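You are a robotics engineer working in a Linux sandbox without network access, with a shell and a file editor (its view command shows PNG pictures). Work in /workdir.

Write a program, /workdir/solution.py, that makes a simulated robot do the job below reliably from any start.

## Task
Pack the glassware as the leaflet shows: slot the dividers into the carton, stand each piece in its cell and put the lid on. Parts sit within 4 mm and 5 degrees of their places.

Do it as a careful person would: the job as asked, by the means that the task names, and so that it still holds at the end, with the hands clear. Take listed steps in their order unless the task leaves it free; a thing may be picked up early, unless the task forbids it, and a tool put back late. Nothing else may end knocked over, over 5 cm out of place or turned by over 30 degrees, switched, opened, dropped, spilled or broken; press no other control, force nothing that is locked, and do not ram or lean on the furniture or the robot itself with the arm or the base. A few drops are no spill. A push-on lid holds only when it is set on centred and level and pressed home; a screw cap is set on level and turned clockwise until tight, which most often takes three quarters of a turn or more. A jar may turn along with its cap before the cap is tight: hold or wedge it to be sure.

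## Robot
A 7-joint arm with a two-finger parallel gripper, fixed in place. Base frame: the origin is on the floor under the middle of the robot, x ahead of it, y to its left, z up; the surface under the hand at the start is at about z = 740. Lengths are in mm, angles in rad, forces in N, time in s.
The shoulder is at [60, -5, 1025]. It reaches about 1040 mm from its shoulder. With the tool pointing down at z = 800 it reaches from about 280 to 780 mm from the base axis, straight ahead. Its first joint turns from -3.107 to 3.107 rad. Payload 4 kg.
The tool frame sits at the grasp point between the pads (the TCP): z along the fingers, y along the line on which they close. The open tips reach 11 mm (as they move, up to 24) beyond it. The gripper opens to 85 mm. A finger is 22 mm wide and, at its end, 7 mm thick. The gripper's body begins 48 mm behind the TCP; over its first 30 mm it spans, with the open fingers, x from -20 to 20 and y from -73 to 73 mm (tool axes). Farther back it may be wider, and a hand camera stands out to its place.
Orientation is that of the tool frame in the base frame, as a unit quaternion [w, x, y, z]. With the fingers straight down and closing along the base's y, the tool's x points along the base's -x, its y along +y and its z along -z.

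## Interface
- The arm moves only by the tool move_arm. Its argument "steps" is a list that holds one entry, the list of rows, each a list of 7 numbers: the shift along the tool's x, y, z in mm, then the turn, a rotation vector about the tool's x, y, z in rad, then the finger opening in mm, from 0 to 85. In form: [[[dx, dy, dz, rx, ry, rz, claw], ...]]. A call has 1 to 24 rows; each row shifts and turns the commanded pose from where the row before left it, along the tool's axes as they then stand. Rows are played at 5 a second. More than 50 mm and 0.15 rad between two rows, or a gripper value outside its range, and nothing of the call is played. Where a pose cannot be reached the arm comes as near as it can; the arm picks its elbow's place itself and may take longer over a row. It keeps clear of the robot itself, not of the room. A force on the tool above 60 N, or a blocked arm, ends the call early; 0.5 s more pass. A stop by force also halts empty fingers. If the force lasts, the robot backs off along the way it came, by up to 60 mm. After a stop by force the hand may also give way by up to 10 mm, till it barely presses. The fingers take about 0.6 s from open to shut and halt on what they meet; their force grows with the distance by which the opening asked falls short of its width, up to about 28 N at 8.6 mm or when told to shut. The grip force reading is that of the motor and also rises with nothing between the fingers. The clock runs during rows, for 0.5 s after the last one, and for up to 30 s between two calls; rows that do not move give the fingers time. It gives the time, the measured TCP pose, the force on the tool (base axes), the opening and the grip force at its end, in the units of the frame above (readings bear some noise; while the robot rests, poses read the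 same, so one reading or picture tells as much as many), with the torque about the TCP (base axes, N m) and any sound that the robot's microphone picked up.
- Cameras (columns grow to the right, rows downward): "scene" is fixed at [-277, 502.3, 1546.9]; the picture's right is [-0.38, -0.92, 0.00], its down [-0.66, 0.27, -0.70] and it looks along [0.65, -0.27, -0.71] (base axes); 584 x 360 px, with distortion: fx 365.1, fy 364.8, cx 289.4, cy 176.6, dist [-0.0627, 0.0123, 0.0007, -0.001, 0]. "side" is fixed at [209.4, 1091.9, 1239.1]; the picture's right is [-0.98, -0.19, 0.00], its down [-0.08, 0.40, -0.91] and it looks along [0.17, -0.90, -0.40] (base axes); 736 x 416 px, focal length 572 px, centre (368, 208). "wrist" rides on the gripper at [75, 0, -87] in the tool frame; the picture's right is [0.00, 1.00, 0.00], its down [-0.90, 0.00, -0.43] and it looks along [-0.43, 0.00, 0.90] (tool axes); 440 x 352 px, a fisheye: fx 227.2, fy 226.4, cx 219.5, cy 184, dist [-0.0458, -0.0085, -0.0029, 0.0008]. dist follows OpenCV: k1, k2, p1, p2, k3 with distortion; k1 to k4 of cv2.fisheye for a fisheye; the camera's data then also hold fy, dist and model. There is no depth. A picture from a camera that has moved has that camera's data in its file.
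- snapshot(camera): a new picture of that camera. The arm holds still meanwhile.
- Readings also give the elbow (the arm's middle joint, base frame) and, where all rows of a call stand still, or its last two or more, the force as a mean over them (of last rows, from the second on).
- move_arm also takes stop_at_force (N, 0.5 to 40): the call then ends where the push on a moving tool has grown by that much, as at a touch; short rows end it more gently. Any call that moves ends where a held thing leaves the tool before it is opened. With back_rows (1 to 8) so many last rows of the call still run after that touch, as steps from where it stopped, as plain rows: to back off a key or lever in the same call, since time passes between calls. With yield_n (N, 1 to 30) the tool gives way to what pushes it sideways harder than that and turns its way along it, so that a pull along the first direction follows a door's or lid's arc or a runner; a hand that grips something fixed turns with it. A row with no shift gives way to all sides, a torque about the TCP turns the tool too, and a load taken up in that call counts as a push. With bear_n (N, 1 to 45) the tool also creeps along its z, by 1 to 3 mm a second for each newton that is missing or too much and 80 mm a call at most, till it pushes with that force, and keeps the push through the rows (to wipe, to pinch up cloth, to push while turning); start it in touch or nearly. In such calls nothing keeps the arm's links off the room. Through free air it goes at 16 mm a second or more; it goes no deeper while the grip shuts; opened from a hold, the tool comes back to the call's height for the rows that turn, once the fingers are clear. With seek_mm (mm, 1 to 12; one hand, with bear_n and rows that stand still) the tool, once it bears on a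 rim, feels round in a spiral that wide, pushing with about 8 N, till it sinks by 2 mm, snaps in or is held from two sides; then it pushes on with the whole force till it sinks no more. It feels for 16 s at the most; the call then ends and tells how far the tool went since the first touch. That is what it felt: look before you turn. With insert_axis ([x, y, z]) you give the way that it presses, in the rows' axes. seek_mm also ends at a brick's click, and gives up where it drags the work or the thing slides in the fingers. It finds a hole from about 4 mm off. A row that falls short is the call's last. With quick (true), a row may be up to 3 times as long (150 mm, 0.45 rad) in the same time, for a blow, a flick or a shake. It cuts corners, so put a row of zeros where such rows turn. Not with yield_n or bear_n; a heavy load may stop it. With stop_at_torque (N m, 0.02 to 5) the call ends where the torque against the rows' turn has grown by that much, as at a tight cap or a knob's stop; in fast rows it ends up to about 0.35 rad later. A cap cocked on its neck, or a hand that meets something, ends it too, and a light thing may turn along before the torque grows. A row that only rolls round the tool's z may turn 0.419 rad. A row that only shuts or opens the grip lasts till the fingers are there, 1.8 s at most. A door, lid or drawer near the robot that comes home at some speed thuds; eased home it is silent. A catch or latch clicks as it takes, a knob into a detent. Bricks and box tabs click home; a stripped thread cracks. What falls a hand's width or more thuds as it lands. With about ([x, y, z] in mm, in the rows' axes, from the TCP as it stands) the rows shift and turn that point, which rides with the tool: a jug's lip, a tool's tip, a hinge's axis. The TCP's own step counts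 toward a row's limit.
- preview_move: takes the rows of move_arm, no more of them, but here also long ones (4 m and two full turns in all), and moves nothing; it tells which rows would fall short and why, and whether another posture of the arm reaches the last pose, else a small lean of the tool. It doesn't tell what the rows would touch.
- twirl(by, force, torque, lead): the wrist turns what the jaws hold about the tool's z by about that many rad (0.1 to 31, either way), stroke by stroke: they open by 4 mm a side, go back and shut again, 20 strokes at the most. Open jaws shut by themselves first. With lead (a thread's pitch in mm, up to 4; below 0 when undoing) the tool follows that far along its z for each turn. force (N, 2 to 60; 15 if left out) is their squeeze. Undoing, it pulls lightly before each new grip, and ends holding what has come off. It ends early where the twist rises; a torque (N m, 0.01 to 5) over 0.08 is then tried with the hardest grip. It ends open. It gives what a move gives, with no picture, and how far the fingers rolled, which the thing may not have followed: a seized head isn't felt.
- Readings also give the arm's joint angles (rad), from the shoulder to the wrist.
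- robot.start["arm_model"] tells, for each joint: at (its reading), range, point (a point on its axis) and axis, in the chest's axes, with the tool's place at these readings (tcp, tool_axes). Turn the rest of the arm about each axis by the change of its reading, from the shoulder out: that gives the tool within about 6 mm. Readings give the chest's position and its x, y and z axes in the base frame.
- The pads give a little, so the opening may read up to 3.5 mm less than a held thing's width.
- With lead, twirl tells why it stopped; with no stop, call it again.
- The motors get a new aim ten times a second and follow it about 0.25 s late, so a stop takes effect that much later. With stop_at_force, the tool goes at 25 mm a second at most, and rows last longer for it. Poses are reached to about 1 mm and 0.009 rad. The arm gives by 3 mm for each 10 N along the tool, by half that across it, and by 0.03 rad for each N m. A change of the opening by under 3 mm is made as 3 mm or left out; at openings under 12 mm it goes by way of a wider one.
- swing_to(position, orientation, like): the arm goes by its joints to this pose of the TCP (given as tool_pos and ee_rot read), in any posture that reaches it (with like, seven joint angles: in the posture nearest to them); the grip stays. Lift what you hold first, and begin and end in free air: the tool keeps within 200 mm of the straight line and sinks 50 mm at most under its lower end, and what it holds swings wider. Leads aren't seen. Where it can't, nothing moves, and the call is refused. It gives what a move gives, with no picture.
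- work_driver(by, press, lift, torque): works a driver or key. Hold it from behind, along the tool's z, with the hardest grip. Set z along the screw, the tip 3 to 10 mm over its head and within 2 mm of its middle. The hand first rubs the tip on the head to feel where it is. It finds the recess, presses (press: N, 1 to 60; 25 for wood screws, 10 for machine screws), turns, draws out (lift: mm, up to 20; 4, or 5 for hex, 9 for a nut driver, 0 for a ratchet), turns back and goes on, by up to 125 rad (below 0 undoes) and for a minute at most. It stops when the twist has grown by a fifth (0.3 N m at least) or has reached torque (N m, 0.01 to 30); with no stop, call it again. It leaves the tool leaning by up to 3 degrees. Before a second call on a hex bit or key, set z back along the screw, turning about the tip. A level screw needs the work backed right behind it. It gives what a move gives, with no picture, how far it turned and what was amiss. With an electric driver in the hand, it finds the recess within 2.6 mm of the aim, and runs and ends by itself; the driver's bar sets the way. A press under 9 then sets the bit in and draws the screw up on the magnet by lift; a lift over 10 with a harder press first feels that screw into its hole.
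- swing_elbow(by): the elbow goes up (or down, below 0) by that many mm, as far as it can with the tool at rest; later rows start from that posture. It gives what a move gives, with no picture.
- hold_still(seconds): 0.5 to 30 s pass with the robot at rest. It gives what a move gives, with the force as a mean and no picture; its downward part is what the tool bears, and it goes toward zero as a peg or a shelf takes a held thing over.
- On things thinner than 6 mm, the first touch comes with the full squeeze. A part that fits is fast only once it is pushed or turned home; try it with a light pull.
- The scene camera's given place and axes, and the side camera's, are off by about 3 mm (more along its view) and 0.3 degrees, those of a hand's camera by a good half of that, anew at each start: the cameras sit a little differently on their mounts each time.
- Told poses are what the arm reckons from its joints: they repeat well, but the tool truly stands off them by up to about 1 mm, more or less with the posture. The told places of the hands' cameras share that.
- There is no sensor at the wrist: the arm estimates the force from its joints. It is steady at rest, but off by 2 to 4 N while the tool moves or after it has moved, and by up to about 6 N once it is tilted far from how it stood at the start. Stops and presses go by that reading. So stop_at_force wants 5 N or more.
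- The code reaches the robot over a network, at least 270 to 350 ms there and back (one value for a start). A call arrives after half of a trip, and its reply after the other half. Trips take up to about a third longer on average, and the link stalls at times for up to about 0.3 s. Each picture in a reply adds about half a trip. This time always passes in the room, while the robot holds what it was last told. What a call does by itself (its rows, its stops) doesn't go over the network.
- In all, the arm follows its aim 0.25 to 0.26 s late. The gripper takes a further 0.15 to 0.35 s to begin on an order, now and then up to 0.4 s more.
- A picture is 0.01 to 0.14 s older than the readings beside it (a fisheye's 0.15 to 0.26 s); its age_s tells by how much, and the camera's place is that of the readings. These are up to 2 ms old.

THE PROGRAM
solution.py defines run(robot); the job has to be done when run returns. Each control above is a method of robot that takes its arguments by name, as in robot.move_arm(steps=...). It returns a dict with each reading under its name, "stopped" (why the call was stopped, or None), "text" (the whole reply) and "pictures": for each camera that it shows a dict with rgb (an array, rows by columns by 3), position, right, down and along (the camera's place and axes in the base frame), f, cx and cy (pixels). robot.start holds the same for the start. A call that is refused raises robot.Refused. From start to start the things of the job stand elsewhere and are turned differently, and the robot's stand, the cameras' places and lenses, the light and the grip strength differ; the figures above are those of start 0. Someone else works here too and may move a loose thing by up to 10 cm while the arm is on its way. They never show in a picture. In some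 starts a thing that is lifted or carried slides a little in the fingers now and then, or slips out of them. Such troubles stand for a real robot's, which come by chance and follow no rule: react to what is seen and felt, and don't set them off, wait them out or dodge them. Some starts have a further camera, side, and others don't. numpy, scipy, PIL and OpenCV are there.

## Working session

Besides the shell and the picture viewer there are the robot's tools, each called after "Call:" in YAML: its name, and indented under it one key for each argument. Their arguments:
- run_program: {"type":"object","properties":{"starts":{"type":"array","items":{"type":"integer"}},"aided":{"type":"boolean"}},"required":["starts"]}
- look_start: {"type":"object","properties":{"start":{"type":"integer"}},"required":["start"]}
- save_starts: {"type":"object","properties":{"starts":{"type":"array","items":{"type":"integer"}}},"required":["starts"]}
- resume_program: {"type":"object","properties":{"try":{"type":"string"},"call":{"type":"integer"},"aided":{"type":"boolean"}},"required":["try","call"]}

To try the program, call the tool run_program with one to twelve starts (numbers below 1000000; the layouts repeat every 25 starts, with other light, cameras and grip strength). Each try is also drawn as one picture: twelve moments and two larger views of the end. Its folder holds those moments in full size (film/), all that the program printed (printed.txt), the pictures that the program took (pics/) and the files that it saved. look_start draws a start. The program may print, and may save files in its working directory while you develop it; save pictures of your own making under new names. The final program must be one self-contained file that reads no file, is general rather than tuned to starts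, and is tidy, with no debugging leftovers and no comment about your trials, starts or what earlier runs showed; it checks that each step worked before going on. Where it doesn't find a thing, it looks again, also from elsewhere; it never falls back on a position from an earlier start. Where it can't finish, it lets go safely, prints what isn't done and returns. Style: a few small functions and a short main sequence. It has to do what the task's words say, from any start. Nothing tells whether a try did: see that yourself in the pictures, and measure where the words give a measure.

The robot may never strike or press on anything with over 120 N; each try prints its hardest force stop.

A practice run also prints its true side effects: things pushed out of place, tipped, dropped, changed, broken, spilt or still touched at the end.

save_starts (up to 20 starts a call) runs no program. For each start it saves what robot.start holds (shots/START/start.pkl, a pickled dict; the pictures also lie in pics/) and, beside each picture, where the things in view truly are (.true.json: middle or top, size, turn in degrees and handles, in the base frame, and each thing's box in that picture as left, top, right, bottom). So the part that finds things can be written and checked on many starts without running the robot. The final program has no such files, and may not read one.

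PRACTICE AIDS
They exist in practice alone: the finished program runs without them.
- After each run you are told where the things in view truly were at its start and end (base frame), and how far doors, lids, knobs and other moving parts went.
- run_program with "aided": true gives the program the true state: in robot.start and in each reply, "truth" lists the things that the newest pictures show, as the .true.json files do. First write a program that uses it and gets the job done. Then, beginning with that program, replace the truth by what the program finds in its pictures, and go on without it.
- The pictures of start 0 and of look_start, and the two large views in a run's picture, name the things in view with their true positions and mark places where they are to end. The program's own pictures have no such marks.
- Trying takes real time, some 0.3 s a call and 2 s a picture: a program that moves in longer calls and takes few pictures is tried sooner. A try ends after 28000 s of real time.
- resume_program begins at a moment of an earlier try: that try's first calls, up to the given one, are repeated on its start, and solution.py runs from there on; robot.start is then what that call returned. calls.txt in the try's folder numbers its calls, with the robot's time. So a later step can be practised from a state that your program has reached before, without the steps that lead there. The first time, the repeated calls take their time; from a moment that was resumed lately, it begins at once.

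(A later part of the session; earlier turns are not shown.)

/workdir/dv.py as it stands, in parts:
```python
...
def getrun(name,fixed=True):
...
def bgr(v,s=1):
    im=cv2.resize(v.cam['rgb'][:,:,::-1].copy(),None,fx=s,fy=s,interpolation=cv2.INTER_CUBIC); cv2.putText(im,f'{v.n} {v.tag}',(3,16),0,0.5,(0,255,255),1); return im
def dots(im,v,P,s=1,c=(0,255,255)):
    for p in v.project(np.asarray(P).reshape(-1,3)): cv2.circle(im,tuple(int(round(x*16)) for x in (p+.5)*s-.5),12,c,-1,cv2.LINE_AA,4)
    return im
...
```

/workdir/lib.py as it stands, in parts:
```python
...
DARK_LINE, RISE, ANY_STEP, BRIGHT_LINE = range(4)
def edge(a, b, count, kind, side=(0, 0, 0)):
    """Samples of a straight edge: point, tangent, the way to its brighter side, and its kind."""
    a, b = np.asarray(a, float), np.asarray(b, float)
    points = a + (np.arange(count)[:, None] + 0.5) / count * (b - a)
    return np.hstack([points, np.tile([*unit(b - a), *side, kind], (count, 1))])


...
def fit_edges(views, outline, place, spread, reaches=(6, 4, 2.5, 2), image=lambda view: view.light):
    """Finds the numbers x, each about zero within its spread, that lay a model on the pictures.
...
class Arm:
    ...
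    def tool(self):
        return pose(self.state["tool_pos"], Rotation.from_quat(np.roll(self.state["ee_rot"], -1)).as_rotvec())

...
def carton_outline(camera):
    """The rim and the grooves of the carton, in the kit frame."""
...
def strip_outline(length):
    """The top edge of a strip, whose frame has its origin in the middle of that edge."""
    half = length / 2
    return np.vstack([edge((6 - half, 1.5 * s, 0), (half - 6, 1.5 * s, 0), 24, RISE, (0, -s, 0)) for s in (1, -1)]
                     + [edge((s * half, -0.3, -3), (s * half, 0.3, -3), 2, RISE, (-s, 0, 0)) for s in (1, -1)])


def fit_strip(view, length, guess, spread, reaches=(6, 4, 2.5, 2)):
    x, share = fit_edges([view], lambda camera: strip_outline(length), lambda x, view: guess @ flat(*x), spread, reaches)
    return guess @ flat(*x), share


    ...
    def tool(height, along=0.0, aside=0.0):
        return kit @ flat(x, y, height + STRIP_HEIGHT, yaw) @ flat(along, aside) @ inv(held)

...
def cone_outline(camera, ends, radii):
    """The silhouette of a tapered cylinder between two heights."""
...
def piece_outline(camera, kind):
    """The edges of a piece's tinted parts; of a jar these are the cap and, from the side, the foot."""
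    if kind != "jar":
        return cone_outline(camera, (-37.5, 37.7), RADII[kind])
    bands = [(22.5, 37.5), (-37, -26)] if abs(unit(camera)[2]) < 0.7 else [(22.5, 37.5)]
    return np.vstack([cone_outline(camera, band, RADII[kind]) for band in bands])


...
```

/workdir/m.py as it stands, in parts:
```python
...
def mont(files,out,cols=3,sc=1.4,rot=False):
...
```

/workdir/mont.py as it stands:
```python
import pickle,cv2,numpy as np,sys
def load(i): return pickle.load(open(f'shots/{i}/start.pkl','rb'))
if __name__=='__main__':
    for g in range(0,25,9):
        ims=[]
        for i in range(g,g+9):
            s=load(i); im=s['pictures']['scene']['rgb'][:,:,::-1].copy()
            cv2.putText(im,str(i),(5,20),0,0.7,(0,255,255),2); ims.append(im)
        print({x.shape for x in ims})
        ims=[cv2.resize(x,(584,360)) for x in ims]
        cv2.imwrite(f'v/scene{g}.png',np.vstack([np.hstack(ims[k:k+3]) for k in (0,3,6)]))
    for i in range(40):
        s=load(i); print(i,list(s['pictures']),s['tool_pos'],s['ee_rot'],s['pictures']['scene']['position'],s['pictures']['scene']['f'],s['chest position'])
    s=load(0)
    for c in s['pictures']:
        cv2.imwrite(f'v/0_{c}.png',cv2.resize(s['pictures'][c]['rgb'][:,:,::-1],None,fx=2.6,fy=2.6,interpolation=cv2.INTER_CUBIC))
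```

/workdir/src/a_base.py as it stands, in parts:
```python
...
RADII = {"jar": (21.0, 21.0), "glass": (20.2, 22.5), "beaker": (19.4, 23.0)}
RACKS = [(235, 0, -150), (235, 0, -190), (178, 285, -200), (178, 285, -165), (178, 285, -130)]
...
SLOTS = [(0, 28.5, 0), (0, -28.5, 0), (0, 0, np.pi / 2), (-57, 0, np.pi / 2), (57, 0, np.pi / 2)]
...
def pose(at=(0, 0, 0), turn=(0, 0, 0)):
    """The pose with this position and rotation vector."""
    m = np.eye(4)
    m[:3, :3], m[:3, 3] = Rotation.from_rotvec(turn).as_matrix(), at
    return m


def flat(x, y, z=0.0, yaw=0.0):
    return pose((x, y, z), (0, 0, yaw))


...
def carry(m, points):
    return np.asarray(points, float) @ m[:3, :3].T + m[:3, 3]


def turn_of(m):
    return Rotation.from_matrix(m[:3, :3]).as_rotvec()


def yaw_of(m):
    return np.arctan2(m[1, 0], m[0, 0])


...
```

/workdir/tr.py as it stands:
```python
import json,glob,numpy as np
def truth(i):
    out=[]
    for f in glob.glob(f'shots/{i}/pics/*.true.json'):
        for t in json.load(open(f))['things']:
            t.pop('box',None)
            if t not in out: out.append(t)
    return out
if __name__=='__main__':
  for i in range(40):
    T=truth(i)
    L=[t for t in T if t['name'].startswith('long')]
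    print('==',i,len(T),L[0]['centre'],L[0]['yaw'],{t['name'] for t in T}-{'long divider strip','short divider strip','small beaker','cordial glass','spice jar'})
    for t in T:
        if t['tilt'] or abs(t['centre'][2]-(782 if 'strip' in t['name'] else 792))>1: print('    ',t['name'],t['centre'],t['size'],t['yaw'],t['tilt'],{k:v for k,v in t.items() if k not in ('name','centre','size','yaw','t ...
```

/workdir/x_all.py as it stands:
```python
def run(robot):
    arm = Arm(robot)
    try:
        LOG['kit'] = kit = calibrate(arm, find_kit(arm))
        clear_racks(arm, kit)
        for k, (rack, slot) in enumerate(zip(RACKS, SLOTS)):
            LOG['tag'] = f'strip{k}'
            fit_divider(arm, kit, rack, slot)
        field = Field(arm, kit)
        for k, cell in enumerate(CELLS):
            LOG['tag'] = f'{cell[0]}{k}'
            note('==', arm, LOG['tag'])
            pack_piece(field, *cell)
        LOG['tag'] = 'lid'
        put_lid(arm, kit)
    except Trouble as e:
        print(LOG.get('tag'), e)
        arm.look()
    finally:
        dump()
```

Call:
run_program:
  starts: [113,123,117,102]
  aided: true

```text
start 113: the program ran to its end; ended at 792 s after 418 calls; force stops 0; side effects: none; picture: runs/014_start113/film.png
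truly, at the start (base frame, mm): long divider strip middle [530.0, 7.0, 782.0], turned -45.0 degrees; long divider strip middle [559.0, 35.0, 782.0], turned -45.0 degrees; short divider strip middle [725.0, -202.0, 782.0], turned -45.0 degrees; short divider strip middle [750.0, -177.0, 782.0], turned -45.0 degrees; short divider strip middle [774.0, -152.0, 782.0], turned -45.0 degrees; small beaker middle [420.0, 134.0, 792.0], turned -133.0 degrees; small beaker middle [473.0, 200.0, 792.0], turned -153.0 degrees; small beaker middle [516.0, 269.0, 792.0], turned -45.0 degrees; small beaker middle [573.0, 325.0, 792.0], turned -45.0 degrees; cordial glass middle [231.0, 311.0, 792.0], turned -167.0 degrees; cordial glass middle [411.0, 255.0, 792.0], turned 59.0 degrees; cordial glass middle [460.0, 325.0, 792.0], turned -45.0 degrees; cordial glass middle [539.0, 385.0, 792.0], turned -150.0 degrees; spice jar middle [314.0, 508.0, 762.0], turned -133.0 degrees; spice jar middle [346.0, 325.0, 792.0], turned -45.0 degrees; spice jar middle [411.0, 361.0, 792.0], turned 140.0 degrees
truly, at the end (base frame, mm): long divider strip middle [644.0, 122.0, 786.0], turned -45.0 degrees; long divider strip middle [684.0, 162.0, 786.0], turned -45.0 degrees; short divider strip middle [665.0, 142.0, 786.0], turned 45.0 degrees; short divider strip middle [624.0, 182.0, 786.0], turned 45.0 degrees; short divider strip middle [704.0, 101.0, 786.0], turned 45.0 degrees; small beaker middle [562.0, 161.0, 796.0], turned -148.0 degrees; small beaker middle [684.0, 40.0, 796.0], turned 178.0 degrees; small beaker middle [765.0, 122.0, 796.0], turned -75.0 degrees; small beaker middle [644.0, 243.0, 796.0], turned -75.0 degrees; cordial glass middle [604.0, 120.0, 796.0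], turned 132.0 degrees; cordial glass middle [685.0, 202.0, 796.0], turned 29.0 degrees; cordial glass middle [725.0, 162.0, 796.0], turned -90.0 degrees; cordial glass middle [642.0, 82.0, 796.0], turned 135.0 degrees; spice jar middle [644.0, 162.0, 796.0], turned 51.0 degrees; spice jar middle [684.0, 122.0, 796.0], turned -90.0 degrees; spice jar middle [724.0, 81.0, 796.0], turned 140.0 degrees

start 123: the program ran to its end; ended at 363 s after 194 calls; force stops 0; side effects: cells beaker0 is still touched; cells jar0 is still touched; picture: runs/014_start123/film.png
truly, at the start (base frame, mm): long divider strip middle [530.0, 78.0, 782.0], turned -45.0 degrees; long divider strip middle [559.0, 106.0, 782.0], turned -45.0 degrees; short divider strip middle [725.0, -131.0, 782.0], turned -45.0 degrees; short divider strip middle [750.0, -106.0, 782.0], turned -45.0 degrees; short divider strip middle [774.0, -81.0, 782.0], turned -45.0 degrees; small beaker middle [419.0, 197.0, 792.0], turned 13.0 degrees; small beaker middle [460.0, 283.0, 792.0], turned -45.0 degrees; small beaker middle [516.0, 339.0, 792.0], turned -45.0 degrees; small beaker middle [573.0, 396.0, 792.0], turned -45.0 degrees; cordial glass middle [276.0, 557.0, 761.0], turned -144.0 degrees; cordial glass middle [344.0, 387.0, 792.0], turned -10.0 degrees; cordial glass middle [442.0, 391.0, 792.0], turned -40.0 degrees; cordial glass middle [591.0, 568.0, 762.0], turned 135.0 degrees; spice jar middle [340.0, 615.0, 762.0], turned 46.0 degrees; spice jar middle [506.0, 443.0, 792.0], turned -152.0 degrees; spice jar middle [403.0, 453.0, 792.0], turned -45.0 degrees
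truly, at the end (base frame, mm): long divider strip middle [645.0, 192.0, 786.0], turned -45.0 degrees; long divider strip middle [685.0, 233.0, 786.0], turned -45.0 degrees; short divider strip middle [665.0, 213.0, 786.0], turned 45.0 degrees; short divider strip middle [624.0, 253.0, 786.0], turned 46.0 degrees; short divider strip middle [706.0, 172.0, 786.0], turned 46.0 degrees; small beaker middle [419.0, 198.0, 792.0], turned 13.0 degrees; small beaker middle [460.0, 283.0, 792.0], turned -45.0 degrees; small beaker middle [516.0, 339.0, 792.0], turned -45.0 degrees; small beaker middle [573.0, 396.0, 792.0], turned -45.0 degrees; cordial glass middle [276.0, 557.0, 761.0], turned -144.0 degrees; cordial glass middle [344.0, 387.0, 792.0], turned -10.0 degrees; cordial glass middle [442.0, 391.0, 792.0], turned -40.0 degrees; cordial glass middle [591.0, 568.0, 762.0], turned 135.0 degrees; spice jar middle [544.0, 85.0, 815.0], turned -180.0 degrees; spice jar middle [724.0, 152.0, 796.0], turned 168.0 degrees; spice jar middle [684.0, 192.0, 796.0], turned -105.0 degrees
jar3 a jar does not go down

start 117: the program ran to its end; ended at 131 s after 61 calls; force stops 0; side effects: none; picture: runs/014_start117/film.png
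truly, at the start (base frame, mm): long divider strip middle [495.0, 42.0, 782.0], turned -45.0 degrees; long divider strip middle [523.0, 71.0, 782.0], turned -45.0 degrees; short divider strip middle [689.0, -166.0, 782.0], turned -45.0 degrees; short divider strip middle [714.0, -141.0, 782.0], turned -45.0 degrees; short divider strip middle [739.0, -117.0, 782.0], turned -45.0 degrees; small beaker middle [368.0, 191.0, 792.0], turned -45.0 degrees; small beaker middle [414.0, 255.0, 792.0], turned 58.0 degrees; small beaker middle [481.0, 304.0, 792.0], turned -45.0 degrees; small beaker middle [553.0, 389.0, 792.0], turned -41.0 degrees; cordial glass middle [262.0, 415.0, 792.0], turned 38.0 degrees; cordial glass middle [474.0, 621.0, 762.0], turned -39.0 degrees; cordial glass middle [424.0, 361.0, 792.0], turned -45.0 degrees; cordial glass middle [497.0, 453.0, 792.0], turned -4.0 degrees; spice jar middle [286.0, 212.0, 792.0], turned 123.0 degrees; spice jar middle [311.0, 361.0, 792.0], turned -45.0 degrees; spice jar middle [368.0, 417.0, 792.0], turned -45.0 degrees
truly, at the end (base frame, mm): long divider strip middle [609.0, 156.0, 786.0], turned -45.0 degrees; long divider strip middle [649.0, 196.0, 786.0], turned -45.0 degrees; short divider strip middle [689.0, -166.0, 782.0], turned -45.0 degrees; short divider strip middle [714.0, -141.0, 782.0], turned -45.0 degrees; short divider strip middle [739.0, -117.0, 782.0], turned -45.0 degrees; small beaker middle [368.0, 191.0, 792.0], turned -45.0 degrees; small beaker middle [414.0, 255.0, 792.0], turned 58.0 degrees; small beaker middle [481.0, 304.0, 792.0], turned -45.0 degrees; small beaker middle [553.0, 389.0, 792.0], turned -41.0 degrees; cordial glass middle [262.0, 415.0, 792.0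], turned 38.0 degrees; cordial glass middle [474.0, 621.0, 762.0], turned -39.0 degrees; cordial glass middle [424.0, 361.0, 792.0], turned -45.0 degrees; cordial glass middle [497.0, 453.0, 792.0], turned -4.0 degrees; spice jar middle [286.0, 212.0, 792.0], turned 123.0 degrees; spice jar middle [311.0, 361.0, 792.0], turned -45.0 degrees; spice jar middle [368.0, 417.0, 792.0], turned -45.0 degrees
strip2 a divider is not in its rack

start 102: the program ran to its end; ended at 627 s after 349 calls; force stops 0; side effects: none; picture: runs/014_start102/film.png
truly, at the start (base frame, mm): long divider strip middle [495.0, 184.0, 782.0], turned -45.0 degrees; long divider strip middle [523.0, 212.0, 782.0], turned -45.0 degrees; short divider strip middle [689.0, -25.0, 782.0], turned -45.0 degrees; short divider strip middle [714.0, 0.0, 782.0], turned -45.0 degrees; short divider strip middle [739.0, 25.0, 782.0], turned -45.0 degrees; small beaker middle [362.0, 298.0, 792.0], turned 80.0 degrees; small beaker middle [412.0, 393.0, 792.0], turned 121.0 degrees; small beaker middle [481.0, 445.0, 792.0], turned -45.0 degrees; small beaker middle [552.0, 495.0, 792.0], turned -99.0 degrees; cordial glass middle [243.0, 450.0, 792.0], turned 137.0 degrees; cordial glass middle [368.0, 445.0, 792.0], turned -45.0 degrees; cordial glass middle [429.0, 485.0, 792.0], turned -152.0 degrees; cordial glass middle [512.0, 583.0, 792.0], turned 48.0 degrees; spice jar middle [226.0, 530.0, 792.0], turned -104.0 degrees; spice jar middle [311.0, 502.0, 792.0], turned -45.0 degrees; spice jar middle [342.0, 588.0, 792.0], turned -5.0 degrees
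truly, at the end (base frame, mm): long divider strip middle [610.0, 299.0, 786.0], turned -45.0 degrees; long divider strip middle [651.0, 339.0, 786.0], turned -45.0 degrees; short divider strip middle [631.0, 318.0, 786.0], turned 45.0 degrees; short divider strip middle [591.0, 360.0, 786.0], turned 45.0 degrees; short divider strip middle [671.0, 279.0, 786.0], turned 45.0 degrees; small beaker middle [528.0, 339.0, 796.0], turned 35.0 degrees; small beaker middle [608.0, 419.0, 796.0], turned 76.0 degrees; small beaker middle [648.0, 218.0, 796.0], turned -90.0 degrees; small beaker middle [730.0, 298.0, 796.0], turned -145.0 degrees; cordial glass middle [569.0, 298.0, 796.0], turned 62.0 degrees; cordial glass middle [649.0, 379.0, 796.0], turned -120.0 degrees; cordial glass middle [689.0, 339.0, 796.0], turned -167.0 degrees; cordial glass middle [610.0, 259.0, 796.0], turned 3.0 degrees; spice jar middle [568.0, 380.0, 796.0], turned -179.0 degrees; spice jar middle [690.0, 258.0, 796.0], turned -105.0 degrees; spice jar middle [608.0, 339.0, 796.0], turned -65.0 degrees
```

```bash
cd /workdir && cat > nt.sh <<'E'
#!/bin/bash
# nt.sh run N : last N notes, short
tail -n ${2:-15} runs/$1/notes.txt | sed 's/mean force.*//; s/tool \[[^]]*\]//; s/grasp \[[^]]*\]//; s/stopped in row.*/STOP/' | cut -c1-${3:-150}
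E
chmod +x nt.sh; head -n 4 runs/014_start113/notes.txt | cut -c1-120; ./nt.sh 014_start113 13; echo; ./nt.sh 014_start102 13; echo; ./nt.sh 014_start123 11; python3 - <<'E'
exec(open('/workdir/dv.py').read().split("if __name__")[0])
ims=[]
L,V=getrun('014_start113'); ims+=[bgr(V[i]) for i in (-8,-2,-1)]
L,V=getrun('014_start123'); ims+=[bgr(V[i]) for i in (-3,-2,-1)]
L,V=getrun('014_start117'); ims+=[bgr(V[i]) for i in (6,-2)]
m.mont(ims,'v/a.png',3,1.1)
E
```

```text
44 v6 lid 1.00 [349.9 -15.0 819.5 | 10 3 3136] F [-0.6, -0.3, 0.5] w 85.0
51 v7 near 0.98 [0.9 -0.7 0.4 | 2 -2 3] 0.65 0 F [-0.9, 0.6, 1.6] w 45.2
66 v7 nudged 16.49 F [-1.2, 1.6, 0.0] w 45.2
80 v9 lifted 0.82 [-0.0 -0.1 -0.0 | 0 0 4] F [-0.6, 1.0, 0.0] w 2.7
746 v121 put 0.40 [-2.5 -1.1 -0.1 | -0 -0 -0] F [0.8, 0.6, -0.2] w 58.5
750 v122 carton 0.41 [0.2 1.3 -0.3 | 0 0 -8] F [-0.4, 0.4, -1.6] w 58.5
753 v123 lid 1.00 [349.6 7.4 820.1 | -10 -7 -3131] F [0.0, 2.5, 0.4] w 58.5
760 v124 near 0.92 [1.0 -1.0 0.3 | 3 0 -0] 0.80 0 F [0.7, 2.0, 0.3] w 45.6
768 v125 lifted 0.78 [0.0 -0.6 0.3 | 6 -3 1] F [-0.1, 1.2, -0.7] w 16.0
773 v126 over 0.98 [0.5 -0.2 0.5 | -1 -1 -3] F [-0.8, 1.8, 0.3] w 16.0
775 v127 down 900 0.89 0.98 [0.7 -0.3 899.6 | -3 1 -3] [0.7 -0.3 899.6 | -3 1 -3] F [-0.3, 1.5, 1.0] w 16.0
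778 v128 down 880 0.85 1.00 [0.4 0.0 879.3 | -3 1 -3] [0.1 0.0 879.1 | -3 -2 -3] F [-0.9, 2.0, 1.6] w 16.0
780 v129 down 868 1.47 0.98 [-0.2 0.1 866.6 | -2 -0 -2] [-0.4 -0.5 866.6 | -17 6 -0] F [-2.0, 2.9, 0.7] w 16.0
782 v130 down 850 1.28 0.98 [-0.2 0.1 848.8 | -2 -0 -2] [-0.6 -0.6 848.8 | -14 4 2] F [-1.1, 1.6, -0.4] w 16.0
785 v131 down 830 9.88 0.98 [0.1 -0.4 839.9 | 4 -6 -1] [-0.4 -1.0 840.1 | 0 -0 4] F [0.3, 1.7, 2.1] w 16.0 STOP
787 v131 pressed [0.5 -0.2 839.8 | 5 -13 -7] F [-4.8, 0.0, 17.5] w 16.0
791 v132 end 1.00 [-0.2 -0.9 840.8 | 1 6 2] F [-1.3, 1.3, 1.3] w 45.2

583 v99 put 0.46 [-0.4 -0.2 -0.1 | -0 0 -0] F [-1.6, -1.7, 0.4] w 58.3
587 v100 carton 0.47 [0.2 1.1 -0.3 | 0 0 -1] F [-0.9, -2.6, 0.1] w 58.3
590 v101 lid 1.00 [289.6 4.4 819.8 | 5 5 3142] F [-0.4, -1.1, 0.3] w 58.3
597 v102 near 1.00 [0.2 0.3 0.9 | 2 -1 2] 0.65 0 F [-3.5, -1.8, -0.5] w 45.1
605 v103 lifted 0.94 [0.1 -0.3 -0.8 | 7 1 -3] F [-2.7, -1.6, -0.7] w 16.1
609 v104 over 1.00 [0.3 -0.3 -0.7 | 6 2 -2] F [-2.0, -2.7, -0.7] w 16.1
612 v105 down 900 0.74 0.98 [-0.1 -0.0 899.2 | 3 3 -6] [-0.2 -0.0 899.2 | 3 2 -5] F [-1.4, -2.2, -0.1] w 16.1
614 v106 down 880 0.34 0.96 [0.1 0.1 879.7 | 3 3 -6] [0.1 0.3 879.6 | 1 1 -6] F [-2.7, -0.3, -0.3] w 16.1
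616 v107 down 868 0.66 1.00 [-0.1 0.2 867.3 | 3 3 -6] [-0.1 0.2 867.3 | 4 2 -6] F [-2.9, -1.7, 0.0] w 16.1
619 v108 down 850 0.99 0.98 [-0.4 -0.5 849.1 | 1 5 -3] [-0.4 -0.4 849.1 | 2 4 -4] F [-1.1, -0.5, 0.0] w 16.1
622 v109 down 830 10.27 0.98 [-0.3 -0.2 840.2 | 1 4 -6] [-0.4 -0.1 840.2 | -1 3 -7] F [-2.5, -0.9, 2.2] w 16.1 STOP
624 v109 pressed [-0.1 -0.0 840.1 | 3 3 -6] F [-6.1, -3.5, 15.0] w 16.1
627 v110 end 1.00 [-1.1 -0.2 839.5 | -1 4 -6] F [-1.0, -2.3, -0.6] w 44.9

332 v50 down 1.42 F [-0.1, -0.8, 1.1] w 43.0 STOP
335 v51 put 0.64 [0.2 -0.3 -0.6 | -0 -8 0] F [0.2, -1.0, 0.9] w 58.4
340 v52 field b_(-179,-186)0.77 j_(0,-174)0.72 F [-0.2, -0.4, -0.8] w 58.4
345 v53 near 0.98 [-0.8 -0.0 -0.1 | 22 1 0]  F [-0.7, -1.2, 0.9] w 62.3
351 v54   held 0.93 F [0.5, -1.2, 2.9] w 43.8 
351 v54 closed [0.1 0.1 0.0 | 0 10 0] F [0.5, -1.2, 2.9] w 43.8 
354 v55   held 1.00 F [-0.2, -1.2, -0.3] w 43.8
354 v55 lifted [5.1 -0.0 -0.7 | 0 -56 0] F [-0.2, -1.2, -0.3] w 43.8
357 v56   held 1.00 F [-0.8, 1.3, -1.8] w 43.8
357 v56 over [6.5 0.0 -0.6 | -0 -109 0]  F [-0.8, 1.3, -1.8] w 43.8
363 v56 down 24.87 F [-0.2, -0.5, 0.8] w 43.8 STOP
```

View /workdir/v/a.png

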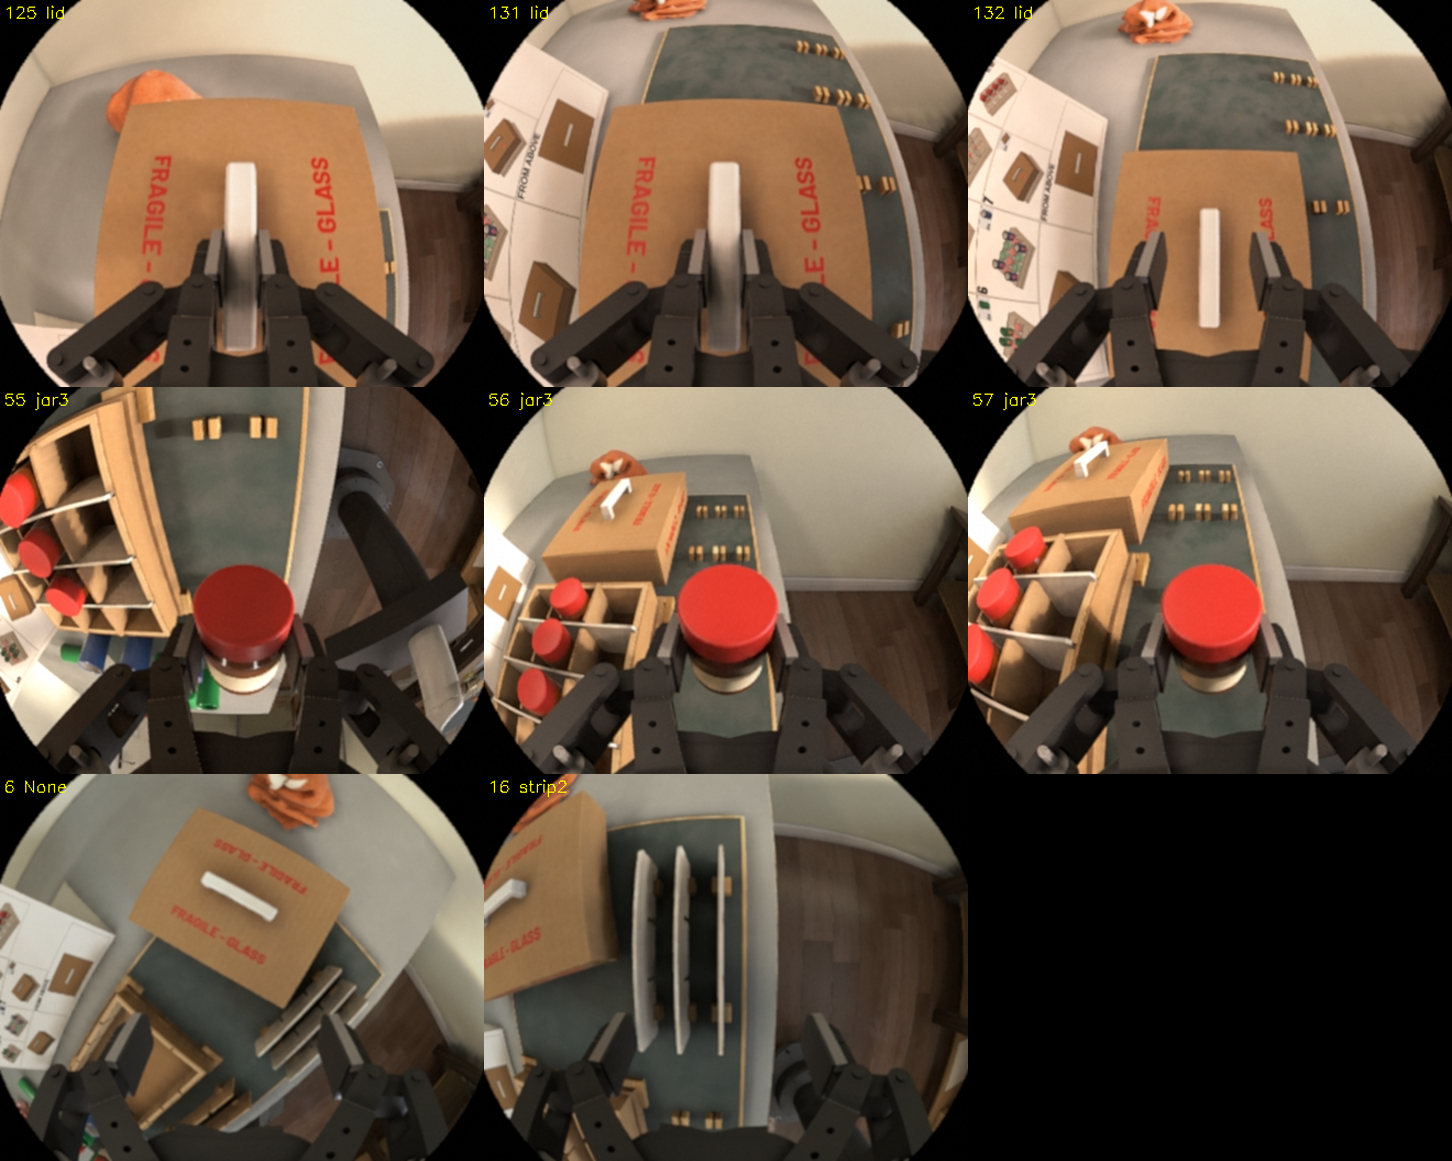

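```bash
cd /workdir && head -n 21 runs/014_start123/notes.txt | grep -v "entered" | cut -c1-110; grep -h "closed\|lifted\|over" runs/014_start123/notes.txt | tail -n 15 | cut -c1-60; cat > t31.py <<'E'
exec(open('/workdir/dv.py').read().split("if __name__")[0])
def s(x): return '[%.1f %.1f %.1f | %.0f %.0f %.0f]' % (*x[:3, 3], *(1000 * turn_of(x)))
L,V=getrun('014_start117'); v=V[-2]; kit=L['kit']; print(s(kit))
st=kit@flat(285,-200,810)
for d in range(-8,9,2):
    p,sh=fit_strip(v,178,st@flat(0,d),(4,4,.1,.03),(4,2.5,2)); print(d,s(inv(st)@p),'%.2f'%sh)
p,sh=fit_strip(v,178,st,(4,4,.1,.03),(10,6,4,2.5,2)); print(s(inv(st)@p),sh)
im=dots(bgr(v,3),v,carry(p,strip_outline(178)[:,:3]),3); cv2.imwrite('v/a.png',im[150:850,400:900])
E
python3 t31.py
```

```text
44 v6 lid 1.00 [290.4 5.3 820.6 | 5 -3 -3141] F [-0.8, 1.3, -1.0] w 85.0
58 v8 lifted 0.91 [-0.0 -0.3 -0.0 | -0 -0 -3] F [0.9, 1.0, -2.2] w 2.8
62 v9 carton 0.84 [0.3 -0.0 0.1 | 0 0 1] 0.95 [-1.9 -0.1 0.0 | 0 0 1] F [0.2, 1.4, -0.1] w 2.8
72 v9 home 1.73 F [-0.2, -0.1, 2.9] w 2.8
90 v12 lifted 0.91 [-0.0 -0.2 -0.0 | -0 0 -2] F [1.4, 0.8, -1.6] w 2.8
93 v13 carton 0.77 [-0.2 -0.1 0.2 | 0 0 0] 1.00 [-0.7 0.0 0.0 | -0 -0 -1] F [0.4, 0.1, 0.5] w 2.8
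103 v13 home 0.97 F [0.4, 0.9, 3.0] w 2.8
118 v16 lifted 0.90 [-0.0 -0.8 -0.0 | -0 0 -0] F [0.0, 1.8, -1.3] w 2.8
125 v17 carton 0.51 [-0.2 0.5 0.0 | 0 0 2] 0.95 [-0.5 0.0 0.0 | 0 0 -1] F [-0.3, 0.8, 2.2] w 2.8
135 v17 home 2.64 F [-1.8, 0.5, 5.5] w 2.8
152 v20 lifted 1.00 [-0.0 -0.2 -0.0 | -0 0 -4] F [0.0, 0.3, -0.6] w 2.8
159 v21 carton 0.63 [-0.5 -0.4 -0.0 | 0 0 7] 1.00 [0.1 -0.1 0.0 | -0 -0 0] F [-0.6, 0.1, 1.3] w 2.8
169 v21 home 2.15 F [-2.0, -0.7, 6.3] w 2.8
186 v24 lifted 1.00 [-0.0 0.1 -0.0 | 0 -0 0] F [0.3, 0.8, -0.8] w 2.8
193 v25 carton 0.58 [-0.5 0.2 0.0 | 0 0 9] 1.00 [-0.5 -0.0 0.0 | -0 0 -0] F [-0.6, -0.3, 0.7] w 2.8
203 v25 home 2.13 F [-0.3, 0.2, 4.5] w 2.8
225 v30 closed [1.1 0.8 -0.3 | 26 -26 0] F [0.3, -0.1, 1.4] 
228 v31 lifted [0.1 -0.0 -1.1 | 8 -8 0] F [-0.1, 0.0, -2.0] 
231 v32 over [0.1 0.1 -1.1 | 6 -5 0] tool [724.9 152.3 927.4
254 v36 closed [0.5 0.4 -0.0 | 6 -3 0] F [-0.3, -0.2, 1.4] w
256 v37 lifted [0.4 0.0 -0.3 | -1 0 -0] F [0.4, 0.1, -2.7] w
260 v38 over [0.3 0.3 0.2 | -0 0 -0] tool [685.0 191.9 928.3
283 v42 closed [0.2 -0.4 -0.1 | -7 6 -0] F [-0.5, -0.5, 1.1]
285 v43 lifted [0.9 0.5 -0.1 | 20 -21 0] F [-1.3, 0.3, -1.0]
289 v44 over [-0.7 -0.8 -0.4 | -20 20 -0] tool [644.6 232.7 
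315 v48 closed [0.1 0.4 0.3 | -0 -12 0] F [-0.7, -0.7, 1.7] 
318 v49 lifted [0.7 0.5 -0.1 | 2 -14 0] F [-0.1, -0.7, -1.1]
324 v50 over [0.7 0.1 0.1 | 0 -16 0] tool [547.3 82.1 896.5 
351 v54 closed [0.1 0.1 0.0 | 0 10 0] F [0.5, -1.2, 2.9] w 4
354 v55 lifted [5.1 -0.0 -0.7 | 0 -56 0] F [-0.2, -1.2, -0.3
357 v56 over [6.5 0.0 -0.6 | -0 -109 0] tool [533.6 96.2 900
[629.4 176.6 1.4 | 0 0 -787]
-8 [-0.0 -6.4 0.0 | 0 0 6] 0.21
-6 [0.0 -6.4 0.0 | 0 0 6] 0.21
-4 [-0.1 -0.4 -0.0 | 0 0 0] 0.54
-2 [-0.1 -0.4 -0.0 | 0 0 0] 0.54
0 [-0.1 -0.4 -0.0 | 0 0 0] 0.54
2 [-0.0 0.9 -0.0 | 0 0 5] 0.56
4 [-0.0 0.9 -0.0 | 0 0 5] 0.56
6 [0.0 6.0 0.0 | 0 0 -0] 0.12
8 [-0.0 6.0 -0.0 | 0 0 -1] 0.12
[-0.0 0.9 -0.0 | 0 0 5] 0.5576923076923077
```

View /workdir/v/a.png

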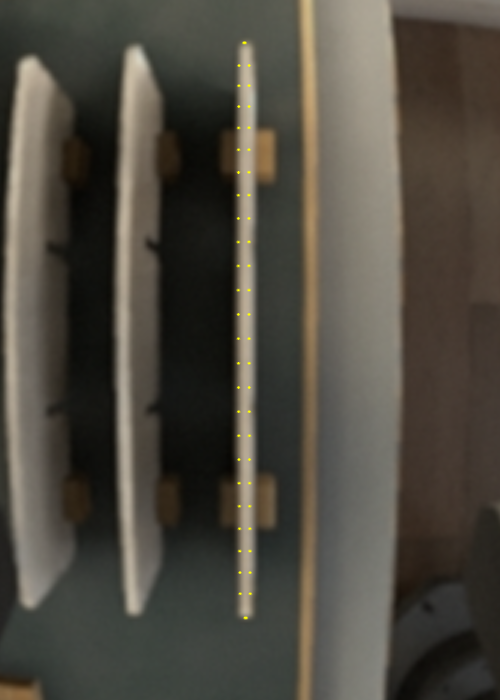

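```bash
cd /workdir && cat > t32.py <<'E'
exec(open('/workdir/dv.py').read().split("if __name__")[0])
def fit(view,kind,held,img,spread=(0.5,6,6,0.002,0.15,0.002),reaches=(10,6,4,2.5,2),outline=None):
    outline=outline or (lambda c: piece_outline(c,kind))
    x,share=fit_edges([view],outline,lambda x,view: view.tool@pose((x[1],x[0],x[2]),x[3:])@held,spread,reaches,img)
    return pose((x[1],x[0],x[2]),x[3:])@held,share
D=[]
for r in ('014_start113','014_start102','013_start112','014_start123'):
    L,V=getrun(r); D+=[(r,v) for v in V if 'held' in v.e]
def anystep(kind):
    def o(c):
        E=piece_outline(c,kind).copy(); E[:,9]=ANY_STEP; return E
    return o
if __name__=='__main__':
  for name in ('tint','rgb'):
    for kind in RADII:
        R=[]
        for r,v in D:
            if v.e['kind']!=kind or v.e['held'][2,2]>-.9: continue
            h,sh=fit(v,kind,v.e['held'],lambda v:v.tint[kind]) if name=='tint' else fit(v,kind,v.e['held'],lambda v:v.rgb,outline=anystep(kind))
            d=inv(v.e['held'])@h; R.append((sh,norm(carry(d,(0,0,-38))[:2]),d[2,3],norm(turn_of(d))*100))
        R=np.array(R); print(name,kind,len(R),'share',np.percentile(R[:,0],[0,20,50]).round(2),'foot',np.percentile(R[:,1],[50,80,100]).round(1),'z',np.percentile(R[:,2],[0,20,50,100]).round(1),'tilt',np.percentile(R[:,3],[50,80,100]).round(1))
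E
python3 t32.py
```

```text
tint jar 45 share [0.7  0.85 0.92] foot [1.2 2.7 9. ] z [-2.2 -1.1 -0.3  1.3] tilt [ 1.7  3.5 13.9]
tint glass 36 share [0.43 0.57 0.89] foot [ 0.9  4.5 12.7] z [-8.9 -4.8 -0.6  2.1] tilt [ 2.3  7.  14.2]
tint beaker 36 share [0.36 0.59 0.85] foot [ 0.7  7.3 11.8] z [-5.4 -2.5 -0.6  1.7] tilt [ 2.1 10.6 21.4]
rgb jar 45 share [0.65 0.92 0.96] foot [ 0.8  1.6 11.8] z [-7.3 -0.3  0.3 13.4] tilt [ 0.9  1.5 20.4]
rgb glass 36 share [0.75 0.87 0.94] foot [0.7 1.2 3. ] z [-4.1 -1.8 -0.4  2.8] tilt [2.6 3.6 5. ]
rgb beaker 36 share [0.8  0.88 0.9 ] foot [0.8 1.2 1.9] z [-5.4 -3.5 -0.7  5. ] tilt [1.7 2.8 4.4]
```

```bash
cd /workdir && cat > t33.py <<'E'
exec(open('/workdir/t32.py').read().split("if __name__=='__main__':\n  for name")[0])
def s(x): return '[%.1f %.1f %.1f | %.0f]' % (*x[:3, 3], 1000 * yaw_of(x))
# jar in hand with whole silhouette
def whole(kind):
    def o(c):
        E=cone_outline(c,(-37.5,37.7),(22,21.3)) ; E=np.vstack([E,cone_outline(c,(22.5,37.5),(21,21))]); E[:,9]=ANY_STEP; return E
    return o
for up in (1,0):
  for kind in ('jar','glass'):
    R=[]
    for r,v in D:
        if v.e['kind']!=kind or (v.e['held'][2,2]<-.9)!=up: continue
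        h,sh=fit(v,kind,v.e['held'],lambda v:v.rgb,outline=whole(kind) if kind=='jar' else anystep(kind))
        d=inv(v.e['held'])@h; R.append((sh,norm(carry(d,(0,0,-38))[:2]),d[2,3],norm(turn_of(d))*100))
    R=np.array(R); print(up,kind,len(R),'share',np.percentile(R[:,0],[0,20,50]).round(2),'foot',np.percentile(R[:,1],[50,80,100]).round(1),'z',np.percentile(R[:,2],[0,20,50,100]).round(1),'tilt',np.percentile(R[:,3],[50,80,100]).round(1))
def rim_only(c):
    E=carton_outline(c); return E[E[:,9]==RISE]
def div(c):
    return np.vstack([rim_only(c)]+[edge(*carry(flat(x,y,814,a),[(-l/2+8,0,0),(l/2-8,0,0)]),16,BRIGHT_LINE) for (l,_,_),(x,y,a) in zip(RACKS,SLOTS)])
for r in ('014_start113','014_start102'):
    L,V=getrun(r); kit=L['kit']; T=[t for t in V[-11].e['truth'] if 'strip' in t['name']]
    print(r,'true offs',np.mean([carry(inv(kit),t['centre']) for t in T],0).round(1),len(T))
    for v in ([v for v in V if v.tag=='strip4'][-1],[v for v in V if v.tag=='jar0'][-1],[v for v in V if v.tag=='beaker11'][-1],[v for v in V if v.tag=='lid'][0]):
        o=[]
        for ol in (carton_outline,rim_only,div):
            x,sh=fit_edges([v],ol,lambda x,v:kit@flat(*x),(10,10,.5,.05)); o.append(s(flat(*x))+'%.2f'%sh)
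        print('  ',v.n,*o)
    for k,((l,_,_),(x,y,a)) in enumerate(zip(RACKS,SLOTS)):
        v=[v for v in V if v.tag==f'strip{k}'][-1]; G=kit@flat(x,y,814,a)
        p,sh=fit_strip(v,l,G,(.1,2,.1,.01),(4,2.5,2)); x_,sh2=fit_edges([v],lambda c:edge((-l/2+8,0,0),(l/2-8,0,0),24,BRIGHT_LINE),lambda x,v:G@flat(*x),(.1,2,.1,.01),(4,2.5,2))
        print('   strip',k,s(inv(G)@p),'%.2f'%sh,s(flat(*x_)),'%.2f'%sh2)
E
python3 t33.py
```

```text
1 jar 45 share [0.7  0.79 0.83] foot [5.7 6.4 6.7] z [-2.8 -2.  -1.5 10.4] tilt [ 7.8  8.1 12.6]
1 glass 36 share [0.75 0.87 0.94] foot [0.7 1.2 3. ] z [-4.1 -1.8 -0.4  2.8] tilt [2.6 3.6 5. ]
0 jar 21 share [0.52 0.83 0.91] foot [4.3 5.  8.1] z [-1.5 -0.8 -0.1  9.6] tilt [ 5.3  5.8 23.4]
0 glass 6 share [0.67 0.82 0.84] foot [3.4 4.8 7.2] z [-4.2 -1.8 -0.8 -0.3] tilt [5.8 6.8 8.8]
014_start113 true offs [ -0.6   0.8 786.3] 5
   27 [-0.8 0.0 0.2 | -2]0.63 [-0.9 -0.1 0.2 | -1]0.90 [-0.7 -0.1 0.1 | -1]0.94
   34 [-0.7 -0.3 0.4 | -1]0.77 [-0.7 -0.3 0.4 | -1]0.99 [-0.6 -0.4 0.0 | -2]0.98
   121 [-1.1 -1.1 -1.3 | 1]0.39 [-0.5 -0.1 -0.1 | 2]0.46 [-0.4 -0.2 -0.2 | -1]0.69
   122 [0.2 1.3 -0.2 | -8]0.41 [-0.1 1.2 0.4 | -8]0.60 [0.1 1.0 -0.1 | -9]0.75
   strip 0 [-0.0 0.9 -0.0 | 2] 0.96 [-0.0 0.9 0.0 | 3] 1.00
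   strip 1 [-0.0 0.5 -0.0 | 5] 0.92 [-0.0 0.7 0.0 | 6] 0.96
   strip 2 [0.0 0.1 -0.0 | 4] 0.96 [-0.0 0.1 0.0 | 2] 1.00
   strip 3 [-0.0 0.6 0.0 | 4] 0.92 [-0.0 0.7 -0.0 | 5] 1.00
   strip 4 [0.0 0.9 -0.0 | -3] 0.96 [0.0 0.9 0.0 | -3] 1.00
014_start102 true offs [  0.7   1.9 785. ] 5
   26 [0.6 0.9 0.2 | -1]0.57 [0.5 0.9 0.2 | -2]0.94 [0.5 1.3 -0.2 | -5]0.97
   33 [0.6 0.8 0.7 | 0]0.73 [0.6 0.8 0.6 | -0]0.97 [0.5 0.9 0.3 | 0]0.98
   99 [0.7 1.0 0.2 | 0]0.49 [0.7 1.0 0.2 | -0]0.61 [1.0 1.2 0.6 | -0]0.76
   100 [0.2 1.1 -0.3 | -1]0.47 [0.2 1.1 -0.2 | -1]0.68 [0.5 1.3 -0.9 | -0]0.76
   strip 0 [0.0 0.3 0.0 | 1] 0.96 [-0.0 0.1 -0.0 | 1] 1.00
   strip 1 [-0.0 1.0 -0.0 | -0] 0.94 [0.0 0.8 0.0 | -0] 1.00
   strip 2 [-0.0 -1.4 0.0 | 2] 0.92 [0.0 -1.3 0.0 | 0] 1.00
   strip 3 [-0.1 -1.1 0.0 | 2] 1.00 [0.0 -1.1 0.0 | 1] 1.00
   strip 4 [-0.1 0.2 0.0 | -2] 1.00 [-0.0 -0.1 0.0 | -3] 1.00
```

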